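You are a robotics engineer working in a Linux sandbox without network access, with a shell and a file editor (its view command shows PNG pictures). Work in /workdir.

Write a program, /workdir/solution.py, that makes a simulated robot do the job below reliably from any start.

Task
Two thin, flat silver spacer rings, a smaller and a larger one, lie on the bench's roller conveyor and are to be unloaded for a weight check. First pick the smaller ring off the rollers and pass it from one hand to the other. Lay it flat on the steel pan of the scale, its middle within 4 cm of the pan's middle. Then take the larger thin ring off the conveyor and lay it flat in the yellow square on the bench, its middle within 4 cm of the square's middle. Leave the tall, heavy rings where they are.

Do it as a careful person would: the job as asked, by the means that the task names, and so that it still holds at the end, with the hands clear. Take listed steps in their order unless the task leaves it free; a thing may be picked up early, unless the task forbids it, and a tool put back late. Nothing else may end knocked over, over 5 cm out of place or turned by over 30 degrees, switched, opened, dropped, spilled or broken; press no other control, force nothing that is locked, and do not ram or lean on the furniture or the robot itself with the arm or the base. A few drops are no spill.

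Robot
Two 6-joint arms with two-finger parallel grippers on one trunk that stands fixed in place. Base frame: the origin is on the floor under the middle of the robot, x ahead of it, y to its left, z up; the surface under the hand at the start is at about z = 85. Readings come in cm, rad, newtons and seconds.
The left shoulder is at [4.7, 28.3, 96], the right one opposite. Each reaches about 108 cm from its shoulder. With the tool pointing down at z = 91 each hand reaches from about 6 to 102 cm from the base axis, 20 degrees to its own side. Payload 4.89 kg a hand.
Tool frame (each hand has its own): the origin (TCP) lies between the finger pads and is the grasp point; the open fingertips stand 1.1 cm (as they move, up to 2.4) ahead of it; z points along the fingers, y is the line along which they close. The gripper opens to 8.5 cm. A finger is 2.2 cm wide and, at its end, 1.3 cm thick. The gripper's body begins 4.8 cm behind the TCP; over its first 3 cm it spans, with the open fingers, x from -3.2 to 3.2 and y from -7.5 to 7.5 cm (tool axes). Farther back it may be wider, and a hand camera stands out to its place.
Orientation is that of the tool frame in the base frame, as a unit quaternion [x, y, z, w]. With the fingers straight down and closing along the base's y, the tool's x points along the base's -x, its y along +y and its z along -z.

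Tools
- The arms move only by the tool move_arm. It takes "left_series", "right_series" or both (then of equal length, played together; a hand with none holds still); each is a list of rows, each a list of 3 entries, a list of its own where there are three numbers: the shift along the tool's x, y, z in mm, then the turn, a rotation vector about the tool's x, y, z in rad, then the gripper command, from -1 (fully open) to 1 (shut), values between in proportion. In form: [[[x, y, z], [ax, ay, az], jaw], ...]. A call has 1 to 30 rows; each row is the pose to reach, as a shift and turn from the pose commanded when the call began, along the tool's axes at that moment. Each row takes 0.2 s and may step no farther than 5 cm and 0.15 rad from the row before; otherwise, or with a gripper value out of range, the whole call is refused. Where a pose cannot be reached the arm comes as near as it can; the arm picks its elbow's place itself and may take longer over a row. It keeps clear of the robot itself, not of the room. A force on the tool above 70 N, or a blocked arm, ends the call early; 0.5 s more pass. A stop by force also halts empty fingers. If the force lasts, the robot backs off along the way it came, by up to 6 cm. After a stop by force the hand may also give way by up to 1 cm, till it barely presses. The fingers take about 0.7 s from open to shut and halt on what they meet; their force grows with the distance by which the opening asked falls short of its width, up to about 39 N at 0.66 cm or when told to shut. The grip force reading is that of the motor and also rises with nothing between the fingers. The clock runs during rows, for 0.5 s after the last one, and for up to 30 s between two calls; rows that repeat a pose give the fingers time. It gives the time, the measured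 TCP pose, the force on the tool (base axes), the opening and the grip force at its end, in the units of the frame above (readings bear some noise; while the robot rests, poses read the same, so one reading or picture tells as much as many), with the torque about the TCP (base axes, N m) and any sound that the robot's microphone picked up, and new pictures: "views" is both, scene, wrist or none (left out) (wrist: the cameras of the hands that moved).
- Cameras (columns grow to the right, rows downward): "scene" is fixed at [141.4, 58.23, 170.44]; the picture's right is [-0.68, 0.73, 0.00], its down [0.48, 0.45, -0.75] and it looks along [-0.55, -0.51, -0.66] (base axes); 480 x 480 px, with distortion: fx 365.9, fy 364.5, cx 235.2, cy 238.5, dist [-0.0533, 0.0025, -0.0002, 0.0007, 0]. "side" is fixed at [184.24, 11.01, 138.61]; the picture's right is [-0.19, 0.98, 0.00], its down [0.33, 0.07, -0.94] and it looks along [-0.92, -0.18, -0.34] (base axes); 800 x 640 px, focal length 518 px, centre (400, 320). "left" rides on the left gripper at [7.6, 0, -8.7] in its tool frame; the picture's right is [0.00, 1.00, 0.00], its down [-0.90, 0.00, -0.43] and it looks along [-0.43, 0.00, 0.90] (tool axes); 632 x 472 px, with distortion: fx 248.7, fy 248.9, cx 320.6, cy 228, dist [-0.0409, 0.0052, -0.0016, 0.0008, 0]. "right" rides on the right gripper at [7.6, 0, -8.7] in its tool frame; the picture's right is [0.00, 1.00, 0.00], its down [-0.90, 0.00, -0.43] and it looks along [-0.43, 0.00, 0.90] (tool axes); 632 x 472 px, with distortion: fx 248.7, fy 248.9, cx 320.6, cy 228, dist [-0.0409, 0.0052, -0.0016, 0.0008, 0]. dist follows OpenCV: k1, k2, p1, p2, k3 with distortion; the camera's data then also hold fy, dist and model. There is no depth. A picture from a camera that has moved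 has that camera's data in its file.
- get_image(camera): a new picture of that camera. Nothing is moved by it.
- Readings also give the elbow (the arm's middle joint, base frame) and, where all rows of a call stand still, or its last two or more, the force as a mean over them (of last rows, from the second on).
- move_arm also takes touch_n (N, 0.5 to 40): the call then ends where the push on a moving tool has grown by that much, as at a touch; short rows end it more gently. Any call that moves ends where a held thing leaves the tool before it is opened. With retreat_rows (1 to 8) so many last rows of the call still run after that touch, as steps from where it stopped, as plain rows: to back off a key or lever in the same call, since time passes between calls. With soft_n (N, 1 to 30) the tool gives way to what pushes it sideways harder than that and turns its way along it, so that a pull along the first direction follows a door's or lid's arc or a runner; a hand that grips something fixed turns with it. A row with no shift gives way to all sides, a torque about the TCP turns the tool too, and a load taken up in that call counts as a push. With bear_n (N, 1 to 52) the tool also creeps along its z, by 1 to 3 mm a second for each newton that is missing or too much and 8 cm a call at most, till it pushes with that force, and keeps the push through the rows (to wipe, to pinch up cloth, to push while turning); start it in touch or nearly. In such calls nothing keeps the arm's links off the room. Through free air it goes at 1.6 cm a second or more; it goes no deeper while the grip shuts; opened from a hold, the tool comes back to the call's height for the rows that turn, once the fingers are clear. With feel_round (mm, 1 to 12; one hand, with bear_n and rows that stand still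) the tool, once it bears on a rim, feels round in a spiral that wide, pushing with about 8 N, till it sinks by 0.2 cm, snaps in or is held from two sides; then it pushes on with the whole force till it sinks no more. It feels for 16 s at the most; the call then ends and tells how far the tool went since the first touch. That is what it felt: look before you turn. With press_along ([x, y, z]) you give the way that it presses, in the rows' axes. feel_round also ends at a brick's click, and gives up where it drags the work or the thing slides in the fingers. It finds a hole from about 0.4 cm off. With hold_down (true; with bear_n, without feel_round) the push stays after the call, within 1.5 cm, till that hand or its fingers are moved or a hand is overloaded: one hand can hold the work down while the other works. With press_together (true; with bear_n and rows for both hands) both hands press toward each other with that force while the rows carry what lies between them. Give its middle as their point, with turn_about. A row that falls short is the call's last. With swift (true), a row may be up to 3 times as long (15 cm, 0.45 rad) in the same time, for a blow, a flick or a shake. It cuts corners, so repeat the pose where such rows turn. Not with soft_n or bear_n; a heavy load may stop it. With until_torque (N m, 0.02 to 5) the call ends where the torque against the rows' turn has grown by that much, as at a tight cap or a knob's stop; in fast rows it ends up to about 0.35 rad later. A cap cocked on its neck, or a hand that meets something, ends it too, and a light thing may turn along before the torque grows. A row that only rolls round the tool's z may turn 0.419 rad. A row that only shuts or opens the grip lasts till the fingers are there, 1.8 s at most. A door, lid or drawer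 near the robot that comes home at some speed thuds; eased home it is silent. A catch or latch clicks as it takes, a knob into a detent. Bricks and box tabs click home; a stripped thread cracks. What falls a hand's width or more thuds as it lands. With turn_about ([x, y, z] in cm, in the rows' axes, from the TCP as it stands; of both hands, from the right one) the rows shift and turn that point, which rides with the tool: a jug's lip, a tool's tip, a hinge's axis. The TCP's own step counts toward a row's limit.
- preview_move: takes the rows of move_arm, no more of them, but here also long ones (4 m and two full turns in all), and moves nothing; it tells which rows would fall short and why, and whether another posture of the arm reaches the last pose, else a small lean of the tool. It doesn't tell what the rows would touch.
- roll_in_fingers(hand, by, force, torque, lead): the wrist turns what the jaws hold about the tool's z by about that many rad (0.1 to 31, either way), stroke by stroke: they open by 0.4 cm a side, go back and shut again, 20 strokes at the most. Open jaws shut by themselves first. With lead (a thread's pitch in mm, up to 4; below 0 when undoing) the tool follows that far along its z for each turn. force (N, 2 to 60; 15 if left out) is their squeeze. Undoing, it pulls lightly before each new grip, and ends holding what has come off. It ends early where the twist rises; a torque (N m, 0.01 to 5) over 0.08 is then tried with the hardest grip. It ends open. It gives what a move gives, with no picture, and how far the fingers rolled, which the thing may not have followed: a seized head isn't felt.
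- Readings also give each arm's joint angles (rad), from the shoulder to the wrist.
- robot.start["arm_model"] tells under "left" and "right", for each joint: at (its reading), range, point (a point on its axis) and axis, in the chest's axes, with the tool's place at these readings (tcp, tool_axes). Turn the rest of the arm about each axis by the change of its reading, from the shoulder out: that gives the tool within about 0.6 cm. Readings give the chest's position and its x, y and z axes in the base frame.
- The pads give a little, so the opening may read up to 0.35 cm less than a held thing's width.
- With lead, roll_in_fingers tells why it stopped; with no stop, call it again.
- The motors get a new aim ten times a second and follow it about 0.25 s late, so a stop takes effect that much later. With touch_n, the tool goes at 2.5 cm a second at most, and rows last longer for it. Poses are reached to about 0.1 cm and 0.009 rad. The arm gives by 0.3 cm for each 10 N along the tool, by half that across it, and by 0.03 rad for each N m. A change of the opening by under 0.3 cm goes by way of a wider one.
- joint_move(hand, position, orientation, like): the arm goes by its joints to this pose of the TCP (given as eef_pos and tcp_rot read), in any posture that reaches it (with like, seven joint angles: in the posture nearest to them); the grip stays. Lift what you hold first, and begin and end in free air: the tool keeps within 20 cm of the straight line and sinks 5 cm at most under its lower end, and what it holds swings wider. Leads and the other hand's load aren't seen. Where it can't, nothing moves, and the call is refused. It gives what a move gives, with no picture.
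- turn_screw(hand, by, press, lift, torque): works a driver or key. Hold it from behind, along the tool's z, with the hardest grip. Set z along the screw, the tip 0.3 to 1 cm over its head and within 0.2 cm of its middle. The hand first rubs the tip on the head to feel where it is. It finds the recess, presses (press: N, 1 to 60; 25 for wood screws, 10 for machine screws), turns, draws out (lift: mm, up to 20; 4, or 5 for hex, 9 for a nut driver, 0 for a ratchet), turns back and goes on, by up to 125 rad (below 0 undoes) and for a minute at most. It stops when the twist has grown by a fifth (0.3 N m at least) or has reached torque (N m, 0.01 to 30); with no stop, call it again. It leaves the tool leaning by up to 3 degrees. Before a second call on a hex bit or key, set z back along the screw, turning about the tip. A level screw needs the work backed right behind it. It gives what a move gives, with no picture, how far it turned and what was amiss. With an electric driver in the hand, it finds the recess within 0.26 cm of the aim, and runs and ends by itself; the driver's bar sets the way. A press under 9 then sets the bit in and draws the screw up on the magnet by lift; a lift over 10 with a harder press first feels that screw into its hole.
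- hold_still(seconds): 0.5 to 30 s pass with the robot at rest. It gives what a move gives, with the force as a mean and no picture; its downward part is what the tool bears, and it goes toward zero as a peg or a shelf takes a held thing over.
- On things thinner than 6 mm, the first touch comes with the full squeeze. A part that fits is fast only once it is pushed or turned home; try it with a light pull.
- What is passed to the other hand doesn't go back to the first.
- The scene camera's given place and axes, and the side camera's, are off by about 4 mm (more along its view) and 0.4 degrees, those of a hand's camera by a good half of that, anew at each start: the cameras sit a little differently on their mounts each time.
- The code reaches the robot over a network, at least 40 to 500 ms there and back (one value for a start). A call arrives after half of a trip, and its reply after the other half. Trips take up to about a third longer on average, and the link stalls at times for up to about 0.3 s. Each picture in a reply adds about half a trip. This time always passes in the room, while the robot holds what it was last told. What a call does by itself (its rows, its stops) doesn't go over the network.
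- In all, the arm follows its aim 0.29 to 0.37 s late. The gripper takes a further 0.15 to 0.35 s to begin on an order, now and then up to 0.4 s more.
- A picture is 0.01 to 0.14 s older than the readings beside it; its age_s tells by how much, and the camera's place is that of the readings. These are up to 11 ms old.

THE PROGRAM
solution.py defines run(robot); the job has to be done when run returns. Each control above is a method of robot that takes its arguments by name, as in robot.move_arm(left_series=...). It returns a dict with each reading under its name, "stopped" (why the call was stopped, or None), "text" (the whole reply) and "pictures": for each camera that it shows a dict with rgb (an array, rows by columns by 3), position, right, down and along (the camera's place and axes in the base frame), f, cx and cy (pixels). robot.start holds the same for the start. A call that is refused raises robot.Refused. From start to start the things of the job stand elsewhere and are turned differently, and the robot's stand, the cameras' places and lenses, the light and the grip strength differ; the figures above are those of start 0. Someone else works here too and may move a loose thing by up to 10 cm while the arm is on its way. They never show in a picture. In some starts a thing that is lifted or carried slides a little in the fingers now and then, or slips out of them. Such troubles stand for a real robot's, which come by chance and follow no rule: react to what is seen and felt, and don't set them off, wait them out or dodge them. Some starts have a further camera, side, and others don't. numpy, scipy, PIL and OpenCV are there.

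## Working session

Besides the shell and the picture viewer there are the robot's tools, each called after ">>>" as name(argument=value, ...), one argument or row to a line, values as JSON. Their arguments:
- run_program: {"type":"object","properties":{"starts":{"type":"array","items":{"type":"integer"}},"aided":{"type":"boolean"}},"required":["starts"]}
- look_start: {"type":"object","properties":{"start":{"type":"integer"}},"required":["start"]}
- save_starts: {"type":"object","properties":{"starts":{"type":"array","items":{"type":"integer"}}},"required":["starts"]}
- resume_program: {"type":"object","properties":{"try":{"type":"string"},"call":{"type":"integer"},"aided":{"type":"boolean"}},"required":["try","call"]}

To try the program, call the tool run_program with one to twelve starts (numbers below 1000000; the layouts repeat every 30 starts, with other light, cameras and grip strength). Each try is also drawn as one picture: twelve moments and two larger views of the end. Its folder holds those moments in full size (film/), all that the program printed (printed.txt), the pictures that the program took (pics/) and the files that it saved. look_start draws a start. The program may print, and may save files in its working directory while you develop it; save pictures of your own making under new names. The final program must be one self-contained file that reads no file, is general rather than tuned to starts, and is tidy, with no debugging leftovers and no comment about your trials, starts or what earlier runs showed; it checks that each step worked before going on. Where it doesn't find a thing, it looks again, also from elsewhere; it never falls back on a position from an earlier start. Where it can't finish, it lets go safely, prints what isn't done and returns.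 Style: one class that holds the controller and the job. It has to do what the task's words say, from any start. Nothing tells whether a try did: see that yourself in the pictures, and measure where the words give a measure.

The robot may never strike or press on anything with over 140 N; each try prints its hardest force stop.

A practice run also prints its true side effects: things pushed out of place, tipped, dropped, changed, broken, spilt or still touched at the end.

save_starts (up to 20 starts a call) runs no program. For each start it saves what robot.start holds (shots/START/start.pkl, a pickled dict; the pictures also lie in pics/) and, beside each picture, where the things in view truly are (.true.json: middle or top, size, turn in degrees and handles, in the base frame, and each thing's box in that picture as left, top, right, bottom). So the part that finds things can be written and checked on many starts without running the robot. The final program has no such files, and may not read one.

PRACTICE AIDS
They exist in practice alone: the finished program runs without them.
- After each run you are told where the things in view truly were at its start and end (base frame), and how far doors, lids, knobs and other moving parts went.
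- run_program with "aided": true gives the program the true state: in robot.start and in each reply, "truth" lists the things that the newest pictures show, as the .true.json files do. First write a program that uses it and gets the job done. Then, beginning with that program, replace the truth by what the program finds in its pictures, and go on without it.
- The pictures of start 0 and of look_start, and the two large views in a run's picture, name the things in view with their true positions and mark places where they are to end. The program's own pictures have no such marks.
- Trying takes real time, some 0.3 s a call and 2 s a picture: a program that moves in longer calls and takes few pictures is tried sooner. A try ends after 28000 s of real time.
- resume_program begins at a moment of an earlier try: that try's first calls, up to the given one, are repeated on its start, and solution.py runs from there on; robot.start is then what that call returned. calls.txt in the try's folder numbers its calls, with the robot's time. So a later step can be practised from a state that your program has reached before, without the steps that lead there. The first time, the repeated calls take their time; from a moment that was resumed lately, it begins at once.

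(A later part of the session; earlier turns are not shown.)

>>> run_program(
  starts=[1,2,3,5,7,8,9,18,22,29],
  aided=true,
)

```text
start 1: the program ran to its end; ended at 246 s after 129 calls; force stops 0; side effects: none; picture: runs/016_start1/film.png
truly, at the start (base frame, cm): small spacer ring middle [89.9, 36.0, 91.4], turned 176.0 degrees; scale pan top [84.5, -48.5, 91.0], turned -90.0 degrees; large spacer ring middle [77.6, 53.0, 91.4], turned 44.0 degrees; yellow square top [79.0, -9.0, 85.0], turned -90.0 degrees; thirty-first bench conveyor roller middle [84.0, 38.2, 89.4], turned to -0.0 degrees (shut 0.0, open 360.0); thirtieth bench conveyor roller middle [84.0, 42.8, 89.4], turned to -0.0 degrees (shut 0.0, open 360.0); thirty-second bench conveyor roller middle [84.0, 33.6, 89.4], turned to -0.0 degrees (shut 0.0, open 360.0); twenty-ninth bench conveyor roller middle [84.0, 47.4, 89.4], turned to -0.0 degrees (shut 0.0, open 360.0); track start button middle [66.0, 13.7, 91.7], slid to -0.0 (shut 0.0, open 0.4); thirty-third bench conveyor roller middle [84.0, 29.1, 89.4], turned to 0.2 degrees (shut 0.0, open 360.0); track stop button middle [71.5, 13.7, 91.7], slid to -0.0 (shut 0.0, open 0.4); twenty-eighth bench conveyor roller middle [84.0, 51.9, 89.4], turned to 0.0 degrees (shut 0.0, open 360.0); thirty-fourth bench conveyor roller middle [84.0, 24.5, 89.4], turned to 0.0 degrees (shut 0.0, open 360.0); track direction switch middle [78.5, 13.7, 92.3], turned to 0.0 degrees (shut 0.0, open 70.0); twenty-seventh bench conveyor roller middle [84.0, 56.5, 89.4], turned to 0.0 degrees (shut 0.0, open 360.0); twenty-sixth bench conveyor roller middle [84.0, 61.1, 89.4], turned to 0.0 degrees (shut 0.0, open 360.0)
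truly, at the end (base frame, cm): small spacer ring middle [84.2, -48.1, 91.4], turned 141.0 degrees; scale pan top [84.5, -48.5, 91.0], turned -90.0 degrees; large spacer ring middle [79.2, -8.5, 85.4], turned 30.0 degrees; yellow square top [79.0, -9.0, 85.0], turned -90.0 degrees; tare button middle [65.7, -56.0, 89.2], slid to -0.0 (shut 0.0, open 0.2); track start button middle [66.0, 13.7, 91.7], slid to -0.0 (shut 0.0, open 0.4); thirtieth bench conveyor roller middle [84.0, 42.8, 89.4], turned to 1.1 degrees (shut 0.0, open 360.0); thirty-first bench conveyor roller middle [84.0, 38.2, 89.4], turned to -0.0 degrees (shut 0.0, open 360.0); twenty-ninth bench conveyor roller middle [84.0, 47.4, 89.4], turned to -0.0 degrees (shut 0.0, open 360.0); bench scale middle [82.2, -48.5, 88.0], turned -90.0 degrees; track stop button middle [71.5, 13.7, 91.7], slid to -0.0 (shut 0.0, open 0.4); thirty-second bench conveyor roller middle [84.0, 33.6, 89.4], turned to -0.0 degrees (shut 0.0, open 360.0); twenty-eighth bench conveyor roller middle [84.0, 51.9, 89.4], turned to -0.0 degrees (shut 0.0, open 360.0); thirty-third bench conveyor roller middle [84.0, 29.1, 89.4], turned to 0.2 degrees (shut 0.0, open 360.0); twenty-seventh bench conveyor roller middle [84.0, 56.5, 89.4], turned to -0.4 degrees (shut 0.0, open 360.0); thirty-fourth bench conveyor roller middle [84.0, 24.5, 89.4], turned to 0.0 degrees (shut 0.0, open 360.0)
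truly, parts that move: thirty-first bench conveyor roller turns from 0 (shut) to 360 (open) degrees: -0 at the start, -0 to -0 on the way, -0 at the end; thirtieth bench conveyor roller turns from 0 (shut) to 360 (open) degrees: -0 at the start, -0 to 1.1 on the way, 1.1 at the end; thirty-second bench conveyor roller turns from 0 (shut) to 360 (open) degrees: -0 at the start, -0 to -0 on the way, -0 at the end; twenty-ninth bench conveyor roller turns from 0 (shut) to 360 (open) degrees: -0 at the start, -0 to -0 on the way, -0 at the end; track start button slides from 0 (shut) to 4 (open) mm: -0 at the start, -0 to -0 on the way, -0 at the end; thirty-third bench conveyor roller turns from 0 (shut) to 360 (open) degrees: 0.2 at the start, 0.2 to 0.2 on the way, 0.2 at the end; track stop button slides from 0 (shut) to 4 (open) mm: -0 at the start, -0 to -0 on the way, -0 at the end; twenty-eighth bench conveyor roller turns from 0 (shut) to 360 (open) degrees: 0 at the start, 0 to 0 on the way, -0 at the end
The small ring has slipped out of the left hand.
The small ring is no longer where it was seen.
The small ring has slipped out of the right hand.
The small ring has slipped out of the right hand.
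Both rings are in place.

start 2: the program ran to its end; ended at 184 s after 82 calls; force stops 0; side effects: none; picture: runs/016_start2/film.png
truly, at the start (base frame, cm): small spacer ring middle [91.5, 30.1, 91.4], turned -45.0 degrees; scale pan top [84.5, -48.5, 91.0], turned -90.0 degrees; large spacer ring middle [92.8, 51.8, 91.4], turned -30.0 degrees; yellow square top [79.0, -9.0, 85.0], turned -90.0 degrees; track start button middle [66.0, 13.7, 91.7], slid to -0.0 (shut 0.0, open 0.4); track stop button middle [71.5, 13.7, 91.7], slid to -0.0 (shut 0.0, open 0.4); track direction switch middle [78.5, 13.7, 92.3], turned to 0.0 degrees (shut 0.0, open 70.0)
truly, at the end (base frame, cm): small spacer ring middle [84.5, -48.4, 91.4], turned -92.0 degrees; scale pan top [84.5, -48.5, 91.0], turned -90.0 degrees; large spacer ring middle [79.3, -9.2, 85.4], turned -64.0 degrees; yellow square top [79.0, -9.0, 85.0], turned -90.0 degrees; tare button middle [65.7, -56.0, 89.2], slid to -0.0 (shut 0.0, open 0.2); track start button middle [66.0, 13.7, 91.7], slid to -0.0 (shut 0.0, open 0.4); thirtieth bench conveyor roller middle [84.0, 42.8, 89.4], turned to -0.0 degrees (shut 0.0, open 360.0); thirty-first bench conveyor roller middle [84.0, 38.2, 89.4], turned to -0.0 degrees (shut 0.0, open 360.0); twenty-ninth bench conveyor roller middle [84.0, 47.4, 89.4], turned to 0.0 degrees (shut 0.0, open 360.0); bench scale middle [82.2, -48.5, 88.0], turned -90.0 degrees; track stop button middle [71.5, 13.7, 91.7], slid to -0.0 (shut 0.0, open 0.4); thirty-second bench conveyor roller middle [84.0, 33.6, 89.4], turned to -0.1 degrees (shut 0.0, open 360.0); twenty-eighth bench conveyor roller middle [84.0, 51.9, 89.4], turned to 0.0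 degrees (shut 0.0, open 360.0); thirty-third bench conveyor roller middle [84.0, 29.1, 89.4], turned to -0.8 degrees (shut 0.0, open 360.0); twenty-seventh bench conveyor roller middle [84.0, 56.5, 89.4], turned to -0.0 degrees (shut 0.0, open 360.0); thirty-fourth bench conveyor roller middle [84.0, 24.5, 89.4], turned to -0.1 degrees (shut 0.0, open 360.0)
truly, parts that move: track start button slides from 0 (shut) to 4 (open) mm: -0 at the start, -0 to -0 on the way, -0 at the end; track stop button slides from 0 (shut) to 4 (open) mm: -0 at the start, -0 to -0 on the way, -0 at the end; track direction switch turns from 0 (shut) to 70 (open) degrees: 0 at the start, 0 to 0 on the way, 0 at the end; track power switch turns from 0 (shut) to 70 (open) degrees: 70 at the start, 70 to 70 on the way, 70 at the end; track emergency switch slides from 0 (shut) to 8 (open) mm: 0 at the start, 0 to 0 on the way, 0 at the end; tare button slides from 0 (shut) to 2 (open) mm: -0 at the start, -0 to -0 on the way, -0 at the end; tool drawer slides from 0 (shut) to 380 (open) mm: 0 at the start, 0 to 0 on the way, 0 at the end; thirtieth bench conveyor roller turns from 0 (shut) to 360 (open) degrees: -0 at the start, -0 to -0 on the way, -0 at the end
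Both rings are in place.

start 3: the program ran to its end; ended at 296 s after 123 calls; force stops 0; side effects: none; picture: runs/016_start3/film.png
truly, at the start (base frame, cm): small spacer ring middle [86.5, 28.5, 91.4], turned -131.0 degrees; scale pan top [79.5, -53.5, 91.0], turned -90.0 degrees; large spacer ring middle [72.5, 46.9, 91.4], turned -104.0 degrees; yellow square top [74.0, -14.0, 85.0], turned -90.0 degrees; thirty-first bench conveyor roller middle [79.0, 33.2, 89.4], turned to -0.0 degrees (shut 0.0, open 360.0); thirty-second bench conveyor roller middle [79.0, 28.6, 89.4], turned to 0.0 degrees (shut 0.0, open 360.0); thirtieth bench conveyor roller middle [79.0, 37.8, 89.4], turned to -0.0 degrees (shut 0.0, open 360.0); thirty-third bench conveyor roller middle [79.0, 24.1, 89.4], turned to -0.0 degrees (shut 0.0, open 360.0); twenty-ninth bench conveyor roller middle [79.0, 42.4, 89.4], turned to 0.0 degrees (shut 0.0, open 360.0); thirty-fourth bench conveyor roller middle [79.0, 19.5, 89.4], turned to 0.0 degrees (shut 0.0, open 360.0); track start button middle [61.0, 8.7, 91.7], slid to -0.0 (shut 0.0, open 0.4); twenty-eighth bench conveyor roller middle [79.0, 46.9, 89.4], turned to -0.0 degrees (shut 0.0, open 360.0); track stop button middle [66.5, 8.7, 91.7], slid to -0.0 (shut 0.0, open 0.4); track direction switch middle [73.5, 8.7, 92.3], turned to 0.0 degrees (shut 0.0, open 70.0); twenty-seventh bench conveyor roller middle [79.0, 51.5, 89.4], turned to 0.0 degrees (shut 0.0, open 360.0); twenty-sixth bench conveyor roller middle [79.0, 56.1, 89.4], turned to 0.0 degrees (shut 0.0, open 360.0)
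truly, at the end (base frame, cm): small spacer ring middle [79.3, -53.5, 91.4], turned -160.0 degrees; scale pan top [79.5, -53.5, 91.0], turned -90.0 degrees; large spacer ring middle [74.4, -13.9, 85.4], turned -119.0 degrees; yellow square top [74.0, -14.0, 85.0], turned -90.0 degrees; tare button middle [60.7, -61.0, 89.2], slid to -0.0 (shut 0.0, open 0.2); twenty-ninth bench conveyor roller middle [79.0, 42.4, 89.4], turned to -0.0 degrees (shut 0.0, open 360.0); thirtieth bench conveyor roller middle [79.0, 37.8, 89.4], turned to -0.0 degrees (shut 0.0, open 360.0); twenty-eighth bench conveyor roller middle [79.0, 46.9, 89.4], turned to -0.0 degrees (shut 0.0, open 360.0); thirty-first bench conveyor roller middle [79.0, 33.2, 89.4], turned to -0.0 degrees (shut 0.0, open 360.0); twenty-seventh bench conveyor roller middle [79.0, 51.5, 89.4], turned to -0.0 degrees (shut 0.0, open 360.0); bench scale middle [77.2, -53.5, 88.0], turned -90.0 degrees; thirty-second bench conveyor roller middle [79.0, 28.6, 89.4], turned to 0.0 degrees (shut 0.0, open 360.0); twenty-sixth bench conveyor roller middle [79.0, 56.1, 89.4], turned to 0.0 degrees (shut 0.0, open 360.0); thirty-third bench conveyor roller middle [79.0, 24.1, 89.4], turned to -3.6 degrees (shut 0.0, open 360.0); twenty-fifth bench conveyor roller middle [79.0, 60.7, 89.4], turned to 0.0 degrees (shut 0.0, open 360.0); track start button middle [61.0, 8.7, 91.7], slid to -0.0 (shut 0.0, open 0.4)
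truly, parts that move: thirty-first bench conveyor roller turns from 0 (shut) to 360 (open) degrees: -0 at the start, -0 to -0 on the way, -0 at the end; thirty-second bench conveyor roller turns from 0 (shut) to 360 (open) degrees: 0 at the start, 0 to 0 on the way, 0 at the end; thirtieth bench conveyor roller turns from 0 (shut) to 360 (open) degrees: -0 at the start, -0 to -0 on the way, -0 at the end; thirty-third bench conveyor roller turns from 0 (shut) to 360 (open) degrees: -0 at the start, -3.6 to -0 on the way, -3.6 at the end; twenty-ninth bench conveyor roller turns from 0 (shut) to 360 (open) degrees: 0 at the start, 0 to 0 on the way, -0 at the end; thirty-fourth bench conveyor roller turns from 0 (shut) to 360 (open) degrees: 0 at the start, 0 to 0 on the way, 0 at the end; track start button slides from 0 (shut) to 4 (open) mm: -0 at the start, -0 to -0 on the way, -0 at the end; twenty-eighth bench conveyor roller turns from 0 (shut) to 360 (open) degrees: -0 at the start, -0 to -0 on the way, -0 at the end
The large ring has slipped out of the left hand.
The large ring has slipped out of the right hand.
The large ring has slipped out of the right hand.
Both rings are in place.

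start 5: the program ran to its end; ended at 202 s after 91 calls; force stops 0; side effects: none; picture: runs/016_start5/film.png
truly, at the start (base frame, cm): small spacer ring middle [93.5, 33.3, 91.4], turned 104.0 degrees; scale pan top [84.5, -48.5, 91.0], turned -90.0 degrees; large spacer ring middle [92.8, 52.8, 91.4], turned 116.0 degrees; yellow square top [79.0, -9.0, 85.0], turned -90.0 degrees; track start button middle [66.0, 13.7, 91.7], slid to -0.0 (shut 0.0, open 0.4); track stop button middle [71.5, 13.7, 91.7], slid to -0.0 (shut 0.0, open 0.4); track direction switch middle [78.5, 13.7, 92.3], turned to 0.0 degrees (shut 0.0, open 70.0); thirty-fourth bench conveyor roller middle [84.0, 24.5, 89.4], turned to 0.0 degrees (shut 0.0, open 360.0); thirty-third bench conveyor roller middle [84.0, 29.1, 89.4], turned to 0.0 degrees (shut 0.0, open 360.0); tare button middle [65.7, -56.0, 89.2], slid to -0.0 (shut 0.0, open 0.2); thirty-second bench conveyor roller middle [84.0, 33.6, 89.4], turned to -0.0 degrees (shut 0.0, open 360.0); track power switch middle [87.5, 13.7, 92.3], turned to 70.0 degrees (shut 0.0, open 70.0); bench scale middle [82.2, -48.5, 88.0], turned -90.0 degrees; thirty-first bench conveyor roller middle [84.0, 38.2, 89.4], turned to 0.0 degrees (shut 0.0, open 360.0)
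truly, at the end (base frame, cm): small spacer ring middle [84.5, -48.3, 91.4], turned 75.0 degrees; scale pan top [84.5, -48.5, 91.0], turned -90.0 degrees; large spacer ring middle [79.2, -8.7, 85.4], turned 73.0 degrees; yellow square top [79.0, -9.0, 85.0], turned -90.0 degrees; tare button middle [65.7, -56.0, 89.2], slid to -0.0 (shut 0.0, open 0.2); track start button middle [66.0, 13.7, 91.7], slid to -0.0 (shut 0.0, open 0.4); thirtieth bench conveyor roller middle [84.0, 42.8, 89.4], turned to -0.0 degrees (shut 0.0, open 360.0); thirty-first bench conveyor roller middle [84.0, 38.2, 89.4], turned to -0.0 degrees (shut 0.0, open 360.0); twenty-ninth bench conveyor roller middle [84.0, 47.4, 89.4], turned to 0.0 degrees (shut 0.0, open 360.0); bench scale middle [82.2, -48.5, 88.0], turned -90.0 degrees; track stop button middle [71.5, 13.7, 91.7], slid to -0.0 (shut 0.0, open 0.4); thirty-second bench conveyor roller middle [84.0, 33.6, 89.4], turned to -0.0 degrees (shut 0.0, open 360.0); twenty-eighth bench conveyor roller middle [84.0, 51.9, 89.4], turned to 0.0 degrees (shut 0.0, open 360.0); thirty-third bench conveyor roller middle [84.0, 29.1, 89.4], turned to 0.0 degrees (shut 0.0, open 360.0); twenty-seventh bench conveyor roller middle [84.0, 56.5, 89.4], turned to 0.1 degrees (shut 0.0, open 360.0); thirty-fourth bench conveyor roller middle [84.0, 24.5, 89.4], turned to 0.0 degrees (shut 0.0, open 360.0)
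truly, parts that move: track start button slides from 0 (shut) to 4 (open) mm: -0 at the start, -0 to -0 on the way, -0 at the end; track stop button slides from 0 (shut) to 4 (open) mm: -0 at the start, -0 to -0 on the way, -0 at the end; track direction switch turns from 0 (shut) to 70 (open) degrees: 0 at the start, 0 to 0 on the way, 0 at the end; thirty-fourth bench conveyor roller turns from 0 (shut) to 360 (open) degrees: 0 at the start, 0 to 0 on the way, 0 at the end; thirty-third bench conveyor roller turns from 0 (shut) to 360 (open) degrees: 0 at the start, 0 to 0 on the way, 0 at the end; tare button slides from 0 (shut) to 2 (open) mm: -0 at the start, -0 to -0 on the way, -0 at the end; thirty-second bench conveyor roller turns from 0 (shut) to 360 (open) degrees: -0 at the start, -0 to -0 on the way, -0 at the end; track power switch turns from 0 (shut) to 70 (open) degrees: 70 at the start, 70 to 70 on the way, 70 at the end
The small ring has slipped out of the left hand.
Both rings are in place.

start 7: the program ran to its end; ended at 215 s after 98 calls; force stops 0; side effects: none; picture: runs/016_start7/film.png
truly, at the start (base frame, cm): small spacer ring middle [87.9, 29.4, 91.4], turned 146.0 degrees; scale pan top [79.5, -48.5, 91.0], turned -90.0 degrees; large spacer ring middle [80.9, 50.4, 91.4], turned -122.0 degrees; yellow square top [74.0, -9.0, 85.0], turned -90.0 degrees; track start button middle [61.0, 13.7, 91.7], slid to -0.0 (shut 0.0, open 0.4); track stop button middle [66.5, 13.7, 91.7], slid to -0.0 (shut 0.0, open 0.4); track direction switch middle [73.5, 13.7, 92.3], turned to 0.0 degrees (shut 0.0, open 70.0); thirty-fourth bench conveyor roller middle [79.0, 24.5, 89.4], turned to 0.0 degrees (shut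 0.0, open 360.0); thirty-third bench conveyor roller middle [79.0, 29.1, 89.4], turned to -0.0 degrees (shut 0.0, open 360.0); thirty-second bench conveyor roller middle [79.0, 33.7, 89.4], turned to -0.0 degrees (shut 0.0, open 360.0); thirty-first bench conveyor roller middle [79.0, 38.2, 89.4], turned to -0.0 degrees (shut 0.0, open 360.0); track power switch middle [82.5, 13.7, 92.3], turned to 70.0 degrees (shut 0.0, open 70.0); thirtieth bench conveyor roller middle [79.0, 42.8, 89.4], turned to -0.0 degrees (shut 0.0, open 360.0); twenty-ninth bench conveyor roller middle [79.0, 47.4, 89.4], turned to 0.0 degrees (shut 0.0, open 360.0); twenty-eighth bench conveyor roller middle [79.0, 52.0, 89.4], turned to 0.0 degrees (shut 0.0, open 360.0)
truly, at the end (base frame, cm): small spacer ring middle [79.4, -48.4, 91.4], turned 115.0 degrees; scale pan top [79.5, -48.5, 91.0], turned -90.0 degrees; large spacer ring middle [74.7, -8.8, 85.4], turned -168.0 degrees; yellow square top [74.0, -9.0, 85.0], turned -90.0 degrees; tare button middle [60.7, -56.0, 89.2], slid to -0.0 (shut 0.0, open 0.2); thirtieth bench conveyor roller middle [79.0, 42.8, 89.4], turned to -0.0 degrees (shut 0.0, open 360.0); thirty-first bench conveyor roller middle [79.0, 38.2, 89.4], turned to -0.0 degrees (shut 0.0, open 360.0); twenty-ninth bench conveyor roller middle [79.0, 47.4, 89.4], turned to 0.0 degrees (shut 0.0, open 360.0); track start button middle [61.0, 13.7, 91.7], slid to -0.0 (shut 0.0, open 0.4); thirty-second bench conveyor roller middle [79.0, 33.7, 89.4], turned to -1.8 degrees (shut 0.0, open 360.0); bench scale middle [77.3, -48.5, 88.0], turned -90.0 degrees; twenty-eighth bench conveyor roller middle [79.0, 52.0, 89.4], turned to 0.0 degrees (shut 0.0, open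 360.0); thirty-third bench conveyor roller middle [79.0, 29.1, 89.4], turned to -0.0 degrees (shut 0.0, open 360.0); track stop button middle [66.5, 13.7, 91.7], slid to -0.0 (shut 0.0, open 0.4); twenty-seventh bench conveyor roller middle [79.0, 56.5, 89.4], turned to -0.0 degrees (shut 0.0, open 360.0); thirty-fourth bench conveyor roller middle [79.0, 24.5, 89.4], turned to -0.0 degrees (shut 0.0, open 360.0)
truly, parts that move: track start button slides from 0 (shut) to 4 (open) mm: -0 at the start, -0 to -0 on the way, -0 at the end; track stop button slides from 0 (shut) to 4 (open) mm: -0 at the start, -0 to -0 on the way, -0 at the end; track direction switch turns from 0 (shut) to 70 (open) degrees: 0 at the start, 0 to 0 on the way, 0 at the end; thirty-fourth bench conveyor roller turns from 0 (shut) to 360 (open) degrees: 0 at the start, 0 to 0 on the way, -0 at the end; thirty-third bench conveyor roller turns from 0 (shut) to 360 (open) degrees: -0 at the start, -0 to -0 on the way, -0 at the end; thirty-second bench conveyor roller turns from 0 (shut) to 360 (open) degrees: -0 at the start, -1.8 to -0 on the way, -1.8 at the end; thirty-first bench conveyor roller turns from 0 (shut) to 360 (open) degrees: -0 at the start, -0 to -0 on the way, -0 at the end; track power switch turns from 0 (shut) to 70 (open) degrees: 70 at the start, 70 to 70 on the way, 70 at the end
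Starting over with the small ring: it is not seen in the left hand
The small ring has slipped out of the left hand.
Both rings are in place.

start 8: the program ran to its end; ended at 167 s after 82 calls; force stops 0; side effects: none; picture: runs/016_start8/film.png
truly, at the start (base frame, cm): small spacer ring middle [88.3, 32.2, 91.4], turned -177.0 degrees; scale pan top [79.5, -48.5, 91.0], turned -90.0 degrees; large spacer ring middle [84.4, 51.7, 91.4], turned -23.0 degrees; yellow square top [74.0, -9.0, 85.0], turned -90.0 degrees; track start button middle [61.0, 13.7, 91.7], slid to -0.0 (shut 0.0, open 0.4); track stop button middle [66.5, 13.7, 91.7], slid to -0.0 (shut 0.0, open 0.4); thirty-first bench conveyor roller middle [79.0, 38.2, 89.4], turned to -0.1 degrees (shut 0.0, open 360.0); thirty-second bench conveyor roller middle [79.0, 33.6, 89.4], turned to 0.0 degrees (shut 0.0, open 360.0); thirtieth bench conveyor roller middle [79.0, 42.8, 89.4], turned to -0.0 degrees (shut 0.0, open 360.0); thirty-third bench conveyor roller middle [79.0, 29.1, 89.4], turned to 0.0 degrees (shut 0.0, open 360.0); twenty-ninth bench conveyor roller middle [79.0, 47.4, 89.4], turned to -0.0 degrees (shut 0.0, open 360.0); thirty-fourth bench conveyor roller middle [79.0, 24.5, 89.4], turned to 0.0 degrees (shut 0.0, open 360.0); track direction switch middle [73.5, 13.7, 92.3], turned to 0.0 degrees (shut 0.0, open 70.0); twenty-eighth bench conveyor roller middle [79.0, 51.9, 89.4], turned to -0.0 degrees (shut 0.0, open 360.0); twenty-seventh bench conveyor roller middle [79.0, 56.5, 89.4], turned to -0.0 degrees (shut 0.0, open 360.0); track power switch middle [82.5, 13.7, 92.3], turned to 70.0 degrees (shut 0.0, open 70.0)
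truly, at the end (base frame, cm): small spacer ring middle [79.7, -48.4, 91.4], turned 135.0 degrees; scale pan top [79.5, -48.5, 91.0], turned -90.0 degrees; large spacer ring middle [74.8, -8.8, 85.4], turned -67.0 degrees; yellow square top [74.0, -9.0, 85.0], turned -90.0 degrees; tare button middle [60.7, -56.0, 89.2], slid to -0.0 (shut 0.0, open 0.2); thirtieth bench conveyor roller middle [79.0, 42.8, 89.4], turned to -0.0 degrees (shut 0.0, open 360.0); thirty-first bench conveyor roller middle [79.0, 38.2, 89.4], turned to -2.2 degrees (shut 0.0, open 360.0); twenty-ninth bench conveyor roller middle [79.0, 47.4, 89.4], turned to -0.0 degrees (shut 0.0, open 360.0); bench scale middle [77.2, -48.5, 88.0], turned -90.0 degrees; track start button middle [61.0, 13.7, 91.7], slid to -0.0 (shut 0.0, open 0.4); thirty-second bench conveyor roller middle [79.0, 33.6, 89.4], turned to -0.0 degrees (shut 0.0, open 360.0); twenty-eighth bench conveyor roller middle [79.0, 51.9, 89.4], turned to -0.0 degrees (shut 0.0, open 360.0); thirty-third bench conveyor roller middle [79.0, 29.1, 89.4], turned to 0.0 degrees (shut 0.0, open 360.0); track stop button middle [66.5, 13.7, 91.7], slid to -0.0 (shut 0.0, open 0.4); twenty-seventh bench conveyor roller middle [79.0, 56.5, 89.4], turned to -0.0 degrees (shut 0.0, open 360.0); thirty-fourth bench conveyor roller middle [79.0, 24.5, 89.4], turned to 0.0 degrees (shut 0.0, open 360.0)
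truly, parts that move: track start button slides from 0 (shut) to 4 (open) mm: -0 at the start, -0 to -0 on the way, -0 at the end; track stop button slides from 0 (shut) to 4 (open) mm: -0 at the start, -0 to -0 on the way, -0 at the end; thirty-first bench conveyor roller turns from 0 (shut) to 360 (open) degrees: -0.1 at the start, -2.2 to -0.1 on the way, -2.2 at the end; thirty-second bench conveyor roller turns from 0 (shut) to 360 (open) degrees: 0 at the start, 0 to 0 on the way, -0 at the end; thirtieth bench conveyor roller turns from 0 (shut) to 360 (open) degrees: -0 at the start, -0 to -0 on the way, -0 at the end; thirty-third bench conveyor roller turns from 0 (shut) to 360 (open) degrees: 0 at the start, 0 to 0 on the way, 0 at the end; twenty-ninth bench conveyor roller turns from 0 (shut) to 360 (open) degrees: -0 at the start, -0 to -0 on the way, -0 at the end; thirty-fourth bench conveyor roller turns from 0 (shut) to 360 (open) degrees: 0 at the start, 0 to 0 on the way, 0 at the end
Both rings are in place.

start 9: the program ran to its end; ended at 167 s after 82 calls; force stops 0; side effects: none; picture: runs/016_start9/film.png
truly, at the start (base frame, cm): small spacer ring middle [70.2, 46.0, 91.4], turned -29.0 degrees; scale pan top [79.5, -48.5, 91.0], turned -90.0 degrees; large spacer ring middle [88.5, 53.1, 91.4], turned 86.0 degrees; yellow square top [74.0, -9.0, 85.0], turned -90.0 degrees; track start button middle [61.0, 13.7, 91.7], slid to -0.0 (shut 0.0, open 0.4); track stop button middle [66.5, 13.7, 91.7], slid to -0.0 (shut 0.0, open 0.4); track direction switch middle [73.5, 13.7, 92.3], turned to 0.0 degrees (shut 0.0, open 70.0); thirty-fourth bench conveyor roller middle [79.0, 24.5, 89.4], turned to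 0.0 degrees (shut 0.0, open 360.0); thirty-third bench conveyor roller middle [79.0, 29.1, 89.4], turned to -0.0 degrees (shut 0.0, open 360.0); thirty-second bench conveyor roller middle [79.0, 33.6, 89.4], turned to -0.0 degrees (shut 0.0, open 360.0); thirty-first bench conveyor roller middle [79.0, 38.2, 89.4], turned to -0.0 degrees (shut 0.0, open 360.0); track power switch middle [82.5, 13.7, 92.3], turned to 70.0 degrees (shut 0.0, open 70.0); tare button middle [60.7, -56.0, 89.2], slid to -0.0 (shut 0.0, open 0.2); thirtieth bench conveyor roller middle [79.0, 42.8, 89.4], turned to 0.0 degrees (shut 0.0, open 360.0); bench scale middle [77.2, -48.5, 88.0], turned -90.0 degrees
truly, at the end (base frame, cm): small spacer ring middle [79.3, -48.3, 91.4], turned -88.0 degrees; scale pan top [79.5, -48.5, 91.0], turned -90.0 degrees; large spacer ring middle [74.7, -8.6, 85.4], turned 46.0 degrees; yellow square top [74.0, -9.0, 85.0], turned -90.0 degrees; tare button middle [60.7, -56.0, 89.2], slid to -0.0 (shut 0.0, open 0.2); thirtieth bench conveyor roller middle [79.0, 42.8, 89.4], turned to 0.0 degrees (shut 0.0, open 360.0); thirty-first bench conveyor roller middle [79.0, 38.2, 89.4], turned to -0.0 degrees (shut 0.0, open 360.0); twenty-ninth bench conveyor roller middle [79.0, 47.4, 89.4], turned to -0.0 degrees (shut 0.0, open 360.0); thirty-second bench conveyor roller middle [79.0, 33.6, 89.4], turned to -0.0 degrees (shut 0.0, open 360.0); bench scale middle [77.2, -48.5, 88.0], turned -90.0 degrees; track start button middle [61.0, 13.7, 91.7], slid to -0.0 (shut 0.0, open 0.4); twenty-eighth bench conveyor roller middle [79.0, 51.9, 89.4], turned to 1.2 degrees (shut 0.0, open 360.0); thirty-third bench conveyor roller middle [79.0, 29.1, 89.4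], turned to -0.0 degrees (shut 0.0, open 360.0); track stop button middle [66.5, 13.7, 91.7], slid to -0.0 (shut 0.0, open 0.4); twenty-seventh bench conveyor roller middle [79.0, 56.5, 89.4], turned to -0.0 degrees (shut 0.0, open 360.0); thirty-fourth bench conveyor roller middle [79.0, 24.5, 89.4], turned to 0.0 degrees (shut 0.0, open 360.0)
truly, parts that move: track start button slides from 0 (shut) to 4 (open) mm: -0 at the start, -0 to -0 on the way, -0 at the end; track stop button slides from 0 (shut) to 4 (open) mm: -0 at the start, -0 to -0 on the way, -0 at the end; track direction switch turns from 0 (shut) to 70 (open) degrees: 0 at the start, 0 to 0 on the way, 0 at the end; thirty-fourth bench conveyor roller turns from 0 (shut) to 360 (open) degrees: 0 at the start, 0 to 0 on the way, 0 at the end; thirty-third bench conveyor roller turns from 0 (shut) to 360 (open) degrees: -0 at the start, -0 to -0 on the way, -0 at the end; thirty-second bench conveyor roller turns from 0 (shut) to 360 (open) degrees: -0 at the start, -0 to -0 on the way, -0 at the end; thirty-first bench conveyor roller turns from 0 (shut) to 360 (open) degrees: -0 at the start, -0 to -0 on the way, -0 at the end; track power switch turns from 0 (shut) to 70 (open) degrees: 70 at the start, 70 to 70 on the way, 70 at the end
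Both rings are in place.

start 18: the program ran to its end; ended at 277 s after 130 calls; force stops 0; side effects: none; picture: runs/016_start18/film.png
truly, at the start (base frame, cm): small spacer ring middle [88.4, 33.1, 91.4], turned 105.0 degrees; scale pan top [79.5, -43.5, 91.0], turned -90.0 degrees; large spacer ring middle [76.7, 57.6, 91.4], turned -106.0 degrees; yellow square top [74.0, -4.0, 85.0], turned -90.0 degrees; track start button middle [61.0, 18.7, 91.7], slid to -0.0 (shut 0.0, open 0.4); track stop button middle [66.5, 18.7, 91.7], slid to -0.0 (shut 0.0, open 0.4); tare button middle [60.7, -51.0, 89.2], slid to -0.0 (shut 0.0, open 0.2); bench scale middle [77.2, -43.5, 88.0], turned -90.0 degrees; track direction switch middle [73.5, 18.7, 92.3], turned to 0.0 degrees (shut 0.0, open 70.0)
truly, at the end (base frame, cm): small spacer ring middle [79.4, -43.5, 91.4], turned 51.0 degrees; scale pan top [79.5, -43.5, 91.0], turned -90.0 degrees; large spacer ring middle [76.7, 57.6, 91.4], turned -106.0 degrees; yellow square top [74.0, -4.0, 85.0], turned -90.0 degrees; bench scale middle [77.2, -43.5, 88.0], turned -90.0 degrees; bronze bush middle [106.0, -38.2, 86.8], turned -90.0 degrees; bronze bush middle [106.0, -32.4, 88.1], turned -90.0 degrees; track start button middle [61.0, 18.7, 91.7], slid to -0.0 (shut 0.0, open 0.4); bush rack middle [109.0, -44.0, 86.0], turned -90.0 degrees; track stop button middle [66.5, 18.7, 91.7], slid to -0.0 (shut 0.0, open 0.4); bronze bush middle [112.0, -44.0, 87.6], turned -90.0 degrees; thirty-first bench conveyor roller middle [79.0, 43.2, 89.4], turned to -0.0 degrees (shut 0.0, open 360.0); bronze bush middle [112.0, -38.2, 87.3], turned -90.0 degrees; thirty-second bench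 conveyor roller middle [79.0, 38.6, 89.4], turned to -0.0 degrees (shut 0.0, open 360.0); bronze bush middle [112.0, -49.8, 87.1], turned -90.0 degrees; thirtieth bench conveyor roller middle [79.0, 47.8, 89.4], turned to -0.0 degrees (shut 0.0, open 360.0)
truly, parts that move: track start button slides from 0 (shut) to 4 (open) mm: -0 at the start, -0 to -0 on the way, -0 at the end; track stop button slides from 0 (shut) to 4 (open) mm: -0 at the start, -0 to -0 on the way, -0 at the end; tare button slides from 0 (shut) to 2 (open) mm: -0 at the start, -0 to -0 on the way, -0 at the end; track direction switch turns from 0 (shut) to 70 (open) degrees: 0 at the start, 0 to 0 on the way, 0 at the end; track power switch turns from 0 (shut) to 70 (open) degrees: 70 at the start, 70 to 70 on the way, 70 at the end; track emergency switch slides from 0 (shut) to 8 (open) mm: 0 at the start, 0 to 0 on the way, 0 at the end; thirtieth bench conveyor roller turns from 0 (shut) to 360 (open) degrees: -0 at the start, -0 to -0 on the way, -0 at the end; thirty-first bench conveyor roller turns from 0 (shut) to 360 (open) degrees: -0 at the start, -0 to -0 on the way, -0 at the end
Starting over with the small ring: there is no clear grip on it
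Starting over with the small ring: there is no clear grip on it
Starting over with the small ring: there is no clear grip on it
The right hand did not get hold of the small ring.
The right hand did not get hold of the small ring.
Starting over with the small ring: there is no clear grip on it
Starting over with the small ring: there is no clear grip on it
The right hand did not get hold of the small ring.
The right hand did not get hold of the small ring.
Starting over with the small ring: there is no clear grip on it
The right hand did not get hold of the small ring.
Starting over with the small ring: there is no clear grip on it
Giving up: the small ring could not be brought to its place
Not done: laying the small ring on the pan; laying the large ring in the square

start 22: the program ran to its end; ended at 182 s after 83 calls; force stops 0; side effects: none; picture: runs/016_start22/film.png
truly, at the start (base frame, cm): small spacer ring middle [92.1, 33.6, 91.4], turned 169.0 degrees; scale pan top [89.5, -43.5, 91.0], turned -90.0 degrees; large spacer ring middle [88.5, 56.4, 91.4], turned -101.0 degrees; yellow square top [84.0, -4.0, 85.0], turned -90.0 degrees; tare button middle [70.7, -51.0, 89.2], slid to -0.0 (shut 0.0, open 0.2); tool drawer middle [57.2, -32.0, 72.0], slid to 0.0 (shut 0.0, open 38.0); track start button middle [71.0, 18.7, 91.7], slid to -0.0 (shut 0.0, open 0.4)
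truly, at the end (base frame, cm): small spacer ring middle [89.2, -43.1, 91.4], turned 101.0 degrees; scale pan top [89.5, -43.5, 91.0], turned -90.0 degrees; large spacer ring middle [84.5, -3.4, 85.4], turned -103.0 degrees; yellow square top [84.0, -4.0, 85.0], turned -90.0 degrees; tare button middle [70.7, -51.0, 89.2], slid to -0.0 (shut 0.0, open 0.2); track start button middle [71.0, 18.7, 91.7], slid to -0.0 (shut 0.0, open 0.4); track stop button middle [76.5, 18.7, 91.7], slid to -0.0 (shut 0.0, open 0.4); tool drawer middle [57.2, -32.0, 72.0], slid to 0.0 (shut 0.0, open 38.0); bench scale middle [87.2, -43.5, 88.0], turned -90.0 degrees; thirty-first bench conveyor roller middle [89.0, 43.2, 89.4], turned to -0.0 degrees (shut 0.0, open 360.0); thirty-second bench conveyor roller middle [89.0, 38.6, 89.4], turned to -0.0 degrees (shut 0.0, open 360.0); thirtieth bench conveyor roller middle [89.0, 47.8, 89.4], turned to -0.0 degrees (shut 0.0, open 360.0); track direction switch middle [83.5, 18.7, 92.3], turned to 0.0 degrees (shut 0.0, open 70.0); thirty-third bench conveyor roller middle [89.0, 34.1, 89.4], turned to -0.0 degrees (shut 0.0, open 360.0); twenty-ninth bench conveyor roller middle [89.0, 52.4, 89.4], turned to 0.0 degrees (shut 0.0, open 360.0)
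truly, parts that move: tare button slides from 0 (shut) to 2 (open) mm: -0 at the start, -0 to -0 on the way, -0 at the end; tool drawer slides from 0 (shut) to 380 (open) mm: 0 at the start, 0 to 0 on the way, 0 at the end; track start button slides from 0 (shut) to 4 (open) mm: -0 at the start, -0 to -0 on the way, -0 at the end; track direction switch turns from 0 (shut) to 70 (open) degrees: 0 at the start, 0 to 0 on the way, 0 at the end; track stop button slides from 0 (shut) to 4 (open) mm: -0 at the start, -0 to -0 on the way, -0 at the end; track power switch turns from 0 (shut) to 70 (open) degrees: 70 at the start, 70 to 70 on the way, 70 at the end; track emergency switch slides from 0 (shut) to 8 (open) mm: 0 at the start, 0 to 0 on the way, 0 at the end; thirtieth bench conveyor roller turns from 0 (shut) to 360 (open) degrees: -0 at the start, -0 to -0 on the way, -0 at the end
Both rings are in place.

start 29: the program ran to its end; ended at 292 s after 144 calls; force stops 0; side effects: none; picture: runs/016_start29/film.png
truly, at the start (base frame, cm): small spacer ring middle [94.8, 29.9, 91.4], turned 93.0 degrees; scale pan top [89.5, -48.5, 91.0], turned -90.0 degrees; large spacer ring middle [87.1, 51.8, 91.4], turned -106.0 degrees; yellow square top [84.0, -9.0, 85.0], turned -90.0 degrees; track start button middle [71.0, 13.7, 91.7], slid to -0.0 (shut 0.0, open 0.4); tool drawer middle [57.2, -37.0, 72.0], slid to 0.0 (shut 0.0, open 38.0)
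truly, at the end (base frame, cm): small spacer ring middle [89.6, -48.3, 91.4], turned 36.0 degrees; scale pan top [89.5, -48.5, 91.0], turned -90.0 degrees; large spacer ring middle [85.1, -9.2, 85.4], turned -28.0 degrees; yellow square top [84.0, -9.0, 85.0], turned -90.0 degrees; tare button middle [70.7, -56.0, 89.2], slid to -0.0 (shut 0.0, open 0.2); track start button middle [71.0, 13.7, 91.7], slid to -0.0 (shut 0.0, open 0.4); tool drawer middle [57.2, -37.0, 72.0], slid to 0.0 (shut 0.0, open 38.0); track stop button middle [76.5, 13.7, 91.7], slid to -0.0 (shut 0.0, open 0.4); thirtieth bench conveyor roller middle [89.0, 42.8, 89.4], turned to -0.0 degrees (shut 0.0, open 360.0); thirty-first bench conveyor roller middle [89.0, 38.2, 89.4], turned to -0.0 degrees (shut 0.0, open 360.0); twenty-ninth bench conveyor roller middle [89.0, 47.4, 89.4], turned to -0.0 degrees (shut 0.0, open 360.0); bench scale middle [87.3, -48.5, 88.0], turned -90.0 degrees; thirty-second bench conveyor roller middle [89.0, 33.7, 89.4], turned to -0.0 degrees (shut 0.0, open 360.0); twenty-eighth bench conveyor roller middle [89.0, 52.0, 89.4], turned to 0.3 degrees (shut 0.0, open 360.0)
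truly, parts that move: track start button slides from 0 (shut) to 4 (open) mm: -0 at the start, -0 to -0 on the way, -0 at the end; tool drawer slides from 0 (shut) to 380 (open) mm: 0 at the start, 0 to 0 on the way, 0 at the end; track stop button slides from 0 (shut) to 4 (open) mm: -0 at the start, -0 to -0 on the way, -0 at the end; track direction switch turns from 0 (shut) to 70 (open) degrees: 0 at the start, 0 to 0 on the way, 0 at the end; track power switch turns from 0 (shut) to 70 (open) degrees: 70 at the start, 70 to 70 on the way, 70 at the end; track emergency switch slides from 0 (shut) to 8 (open) mm: 0 at the start, 0 to 0 on the way, 0 at the end; tare button slides from 0 (shut) to 2 (open) mm: -0 at the start, -0 to -0 on the way, -0 at the end; thirtieth bench conveyor roller turns from 0 (shut) to 360 (open) degrees: -0 at the start, -0 to -0 on the way, -0 at the end
The small ring has slipped out of the left hand.
The left hand did not get hold of the small ring.
The large ring has slipped out of the left hand.
The large ring has slipped out of the left hand.
The large ring has slipped out of the left hand.
Both rings are in place.
```

```bash
cd /workdir && grep 'SURVEY\|near\|GRIP\|GRASP\|HOLD' runs/016_start18/log.txt | sed 's/np.float64//; s/array//g' | cut -c1-220 | head -24; echo; grep -n -B6 -A6 "" /dev/null; awk -F'[][]' '$2>=20 && $2<=62' runs/016_start7/log.txt | sed 's/np.float64//; s/array//g' | cut -c1-200
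```

```text
[10.9] SURVEY (([74.2, -4. , 85. ]), 0.57, -0.3) (([ 79.4, -43.6,  91. ]), 0.4, -0.1) (([61.4, 18. , 92.1]), 96.08, -0.3)
[24.1] near small [88.45 32.5  91.4 ] small [87.98 33.06 91.4 ] tilt [0. 0.] s 0.85 ERR [-0.42 -0.04  0.  ] truetilt 0
[24.1] GRIP left (10, -1, 15, -0.05, 7.2, inf, ([0.81, 0.06]))
[31.5] GRASP left 0.75 small [87.95 32.93 91.4 ] tilt [0. 0.] s 0.75 ERR [-0.45 -0.17  0.  ] truetilt 0
[39.4] HOLD left 0.69 [ 1.74 -5.13  3.13] [-0.37 -0.23 -0.9 ] small [86.44 33.02 93.12] tilt [  9.29 -11.77] s 0.00 ERR [-0.46 -0.08  0.02] truetilt 16
[54.8] HOLD left 0.71 [ 1.85 -5.2   2.99] [-0.39 -0.18 -0.9 ] small [57.8  -4.04 92.15] tilt [0.85 2.84] s 0.00 ERR [-0.4  -0.04 -0.05] truetilt 3
[63.0] HOLD left 0.78 [ 1.87 -5.22  2.96] [-0.39 -0.17 -0.91] small [57.78 -4.01 92.17] tilt [0.82 2.91] s 0.00 ERR [-0.42 -0.01 -0.03] truetilt 3
[63.0] GRASP right 0.78 small [57.78 -4.01 92.17] tilt [0.82 2.91] s 0.00 ERR [-0.42 -0.01 -0.03] truetilt 3
[78.1] HOLD right 0.76 [-0.18  5.32  2.47] [ 0.03  0.01 -1.  ] small [58.01 -4.18 91.42] tilt [1.18 3.26] s 0.00 ERR [ 0.21 -0.08 -0.78] truetilt 4
[84.9] HOLD right 0.75 [-0.1   5.28  2.38] [ 0.03  0.02 -1.  ] small [ 79.35 -43.61  94.57] tilt [0.34 0.32] s 0.00 ERR [ 0.15 -0.11 -0.73] truetilt 0
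[96.7] near small [ 79.4 -43.6  91.4] small [ 79.54 -43.52  90.7 ] tilt [ 1.39 -0.75] s 0.95 ERR [ 0.14 -0.02 -0.7 ] truetilt 0
[104.0] near small [ 79.54 -43.52  91.  ] small [ 79.56 -43.5   90.7 ] tilt [ 1.45 -0.85] s 0.96 ERR [ 0.16  0.   -0.7 ] truetilt 0
[112.2] near small [ 79.56 -43.5   91.  ] small [ 79.55 -43.49  90.68] tilt [ 1.24 -0.37] s 0.95 ERR [ 0.15  0.01 -0.72] truetilt 0
[120.3] near small [ 79.55 -43.49  91.  ] small [ 79.58 -43.5   90.68] tilt [ 1.43 -0.62] s 0.95 ERR [ 0.18  0.   -0.72] truetilt 0
[128.3] near small [ 79.58 -43.5   91.  ] small [ 79.55 -43.51  91.4 ] tilt [0. 0.] s 0.95 ERR [ 0.15 -0.01  0.  ] truetilt 0
[128.3] GRIP right (-10, -1, 0, -0.05, 10.0, inf, ([ 0.82, -0.05]))
[137.2] GRASP right 0.75 small [ 79.5  -43.5   90.67] tilt [0.47 0.39] s 0.75 ERR [ 0.1   0.   -0.73] truetilt 0
[147.3] near small [ 79.55 -43.51  91.  ] small [ 79.56 -43.49  91.4 ] tilt [0. 0.] s 0.95 ERR [0.16 0.01 0.  ] truetilt 0
[147.3] GRIP right (-20, 1, 0, -0.05, 10.0, inf, ([ 0.79, -0.07]))
[155.1] GRASP right 0.81 small [ 79.56 -43.5   90.63] tilt [0.06 0.59] s 0.81 ERR [ 0.16  0.   -0.77] truetilt 0
[165.6] near small [ 79.56 -43.49  91.  ] small [ 79.56 -43.49  90.67] tilt [ 0.99 -0.44] s 0.95 ERR [ 0.16  0.01 -0.73] truetilt 0
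[173.6] near small [ 79.56 -43.49  91.  ] small [ 79.56 -43.48  90.67] tilt [ 0.91 -0.44] s 0.95 ERR [ 0.16  0.02 -0.73] truetilt 0
[181.2] near small [ 79.56 -43.48  91.  ] small [ 79.55 -43.49  91.4 ] tilt [0. 0.] s 0.96 ERR [0.15 0.01 0.  ] truetilt 0
[181.2] GRIP right (20, 1, 0, -0.05, 10.0, inf, ([0.83, 0.61]))

[23.3]   move left [ 88.61  28.6  105.03] err [ 0.03 -0.23 -0.12] 0.004 F [1.0, -0.4, 0.3] gap 8.53 el 0.799 
[23.3]   pic left ('small', ([87.9, 29.4, 91.4]), 0) ('large', ([80.9, 50.4, 91.4]), 0)
[23.3] near small [87.85 28.95 91.4 ] small [87.68 29.42 91.4 ] tilt [0. 0.] s 0.84 ERR [-0.22  0.02  0.  ] truetilt 0
[23.3] GRIP left (0, -1, 15, -0.05, 6.6, inf, ([ 0.82, -0.08]))
[28.8]   move left [ 86.93  34.92 102.17] err [-0.13  0.1   0.17] 0.007 F [0.9, -0.4, -0.6] gap 3.61 el 1.098 
[30.3]   move left [87.11 34.83 97.66] err [0.05 0.01 0.03] 0.007 F [0.3, 0.0, 0.6] gap 3.61 el 1.175 
[30.3]   pic left ('small', ([87.9, 29.4, 91.4]), 0) ('large', ([80.9, 50.4, 91.4]), 0)
[30.3] GRASP left 0.82 small [87.71 29.43 91.4 ] tilt [0. 0.] s 0.82 ERR [-0.19  0.03  0.  ] truetilt 0
[33.1]   move left [87.14 34.83 95.19] err [0.05 0.   0.06] 0.002 F [0.0, 0.8, 0.6] gap 3.61 el 1.201 
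[35.0]   move left [87.06 34.83 93.59] err [-0.03  0.   -0.04] 0.001 F [0.6, 0.3, -0.1] gap 3.61 el 1.225 
[36.8]   grip left F [1.0, 0.7, 0.1] gap 1.44 28.3 
[38.5]   move left [87.08 34.9  96.62] err [ 0.03  0.08 -0.01] 0.002 F [-0.1, 0.1, -1.2] gap 1.44 el 1.185 
[38.5]   pic left ('small', ([87.6, 29.6, 94.4]), 0) ('large', ([80.9, 50.4, 91.4]), 0)
[38.5] HOLD left 0.73 [ 0.26 -5.22  2.18] [-0.27  0.01 -0.96] small [87.39 29.68 94.44] tilt [0.67 0.7 ] s 0.00 ERR [-0.21  0.08  0.04] truetilt 0
[40.7]   move left [ 87.02  34.82 100.46] err [-0.02 -0.05 -0.08] 0.005 F [0.6, 0.5, -0.9] gap 1.44 el 1.143 
[42.4]   move left [ 87.05  43.41 100.58] err [-0.    0.05  0.04] 0.009 F [0.0, 0.0, -0.6] gap 1.44 el 1.157 
[46.3]   move left [47.69 43.38 97.42] err [ 0.01 -0.03 -0.02] 0.005 F [0.4, 0.0, -0.4] gap 1.44 el 2.34 
[50.0]   move left [47.78  6.37 93.37] err [ 0.14 -0.04  0.13] 0.004 F [0.0, 0.1, -1.4] gap 1.44 el 2.035 
[52.0]   move left [57.69 -3.5  94.26] err [-0.06  0.09  0.02] 0.005 F [0.5, 0.4, 0.1] gap 1.12 el 1.616 
[52.0]   pic left ('small', ([56.5, -8.3, 85.4]), 0) ('large', ([80.9, 50.4, 91.4]), 0)
[56.1]   move left [57.67 -3.48 94.23] err [-0.02  0.02  5.11] 0.000 F [-0.3, 0.0, -0.2] gap 0.01 el 1.618 stopped in row 1 (left hand): the held thing left the tool; the commanded pose is now the 
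[56.1] LOST left [58.02 -8.68 92.01]
[57.8]   move left [ 57.62  -3.6  103.04] err [-0.05 -0.12  0.04] 0.000 F [-1.2, 0.2, 0.2] gap 0.01 el 1.491 
[60.2]   move left [ 58.54  -9.1  102.91] err [ 0.06  0.03 -0.09] 0.002 F [-0.3, -0.1, 0.2] gap 8.51 el 1.216 
[60.2]   pic left ('small', ([56.5, -8.3, 85.4]), 0) ('large', ([80.9, 50.4, 91.4]), 0)
[60.2] near small [58.02 -8.68 85.  ] small [56.39 -8.13 85.4 ] tilt [0. 0.] s 0.99 ERR [-0.11  0.17  0.  ] truetilt 0
[60.2] GRIP left (-30, -1, 15, -0.05, 5.5, inf, ([ 0.65, -0.01]))
```

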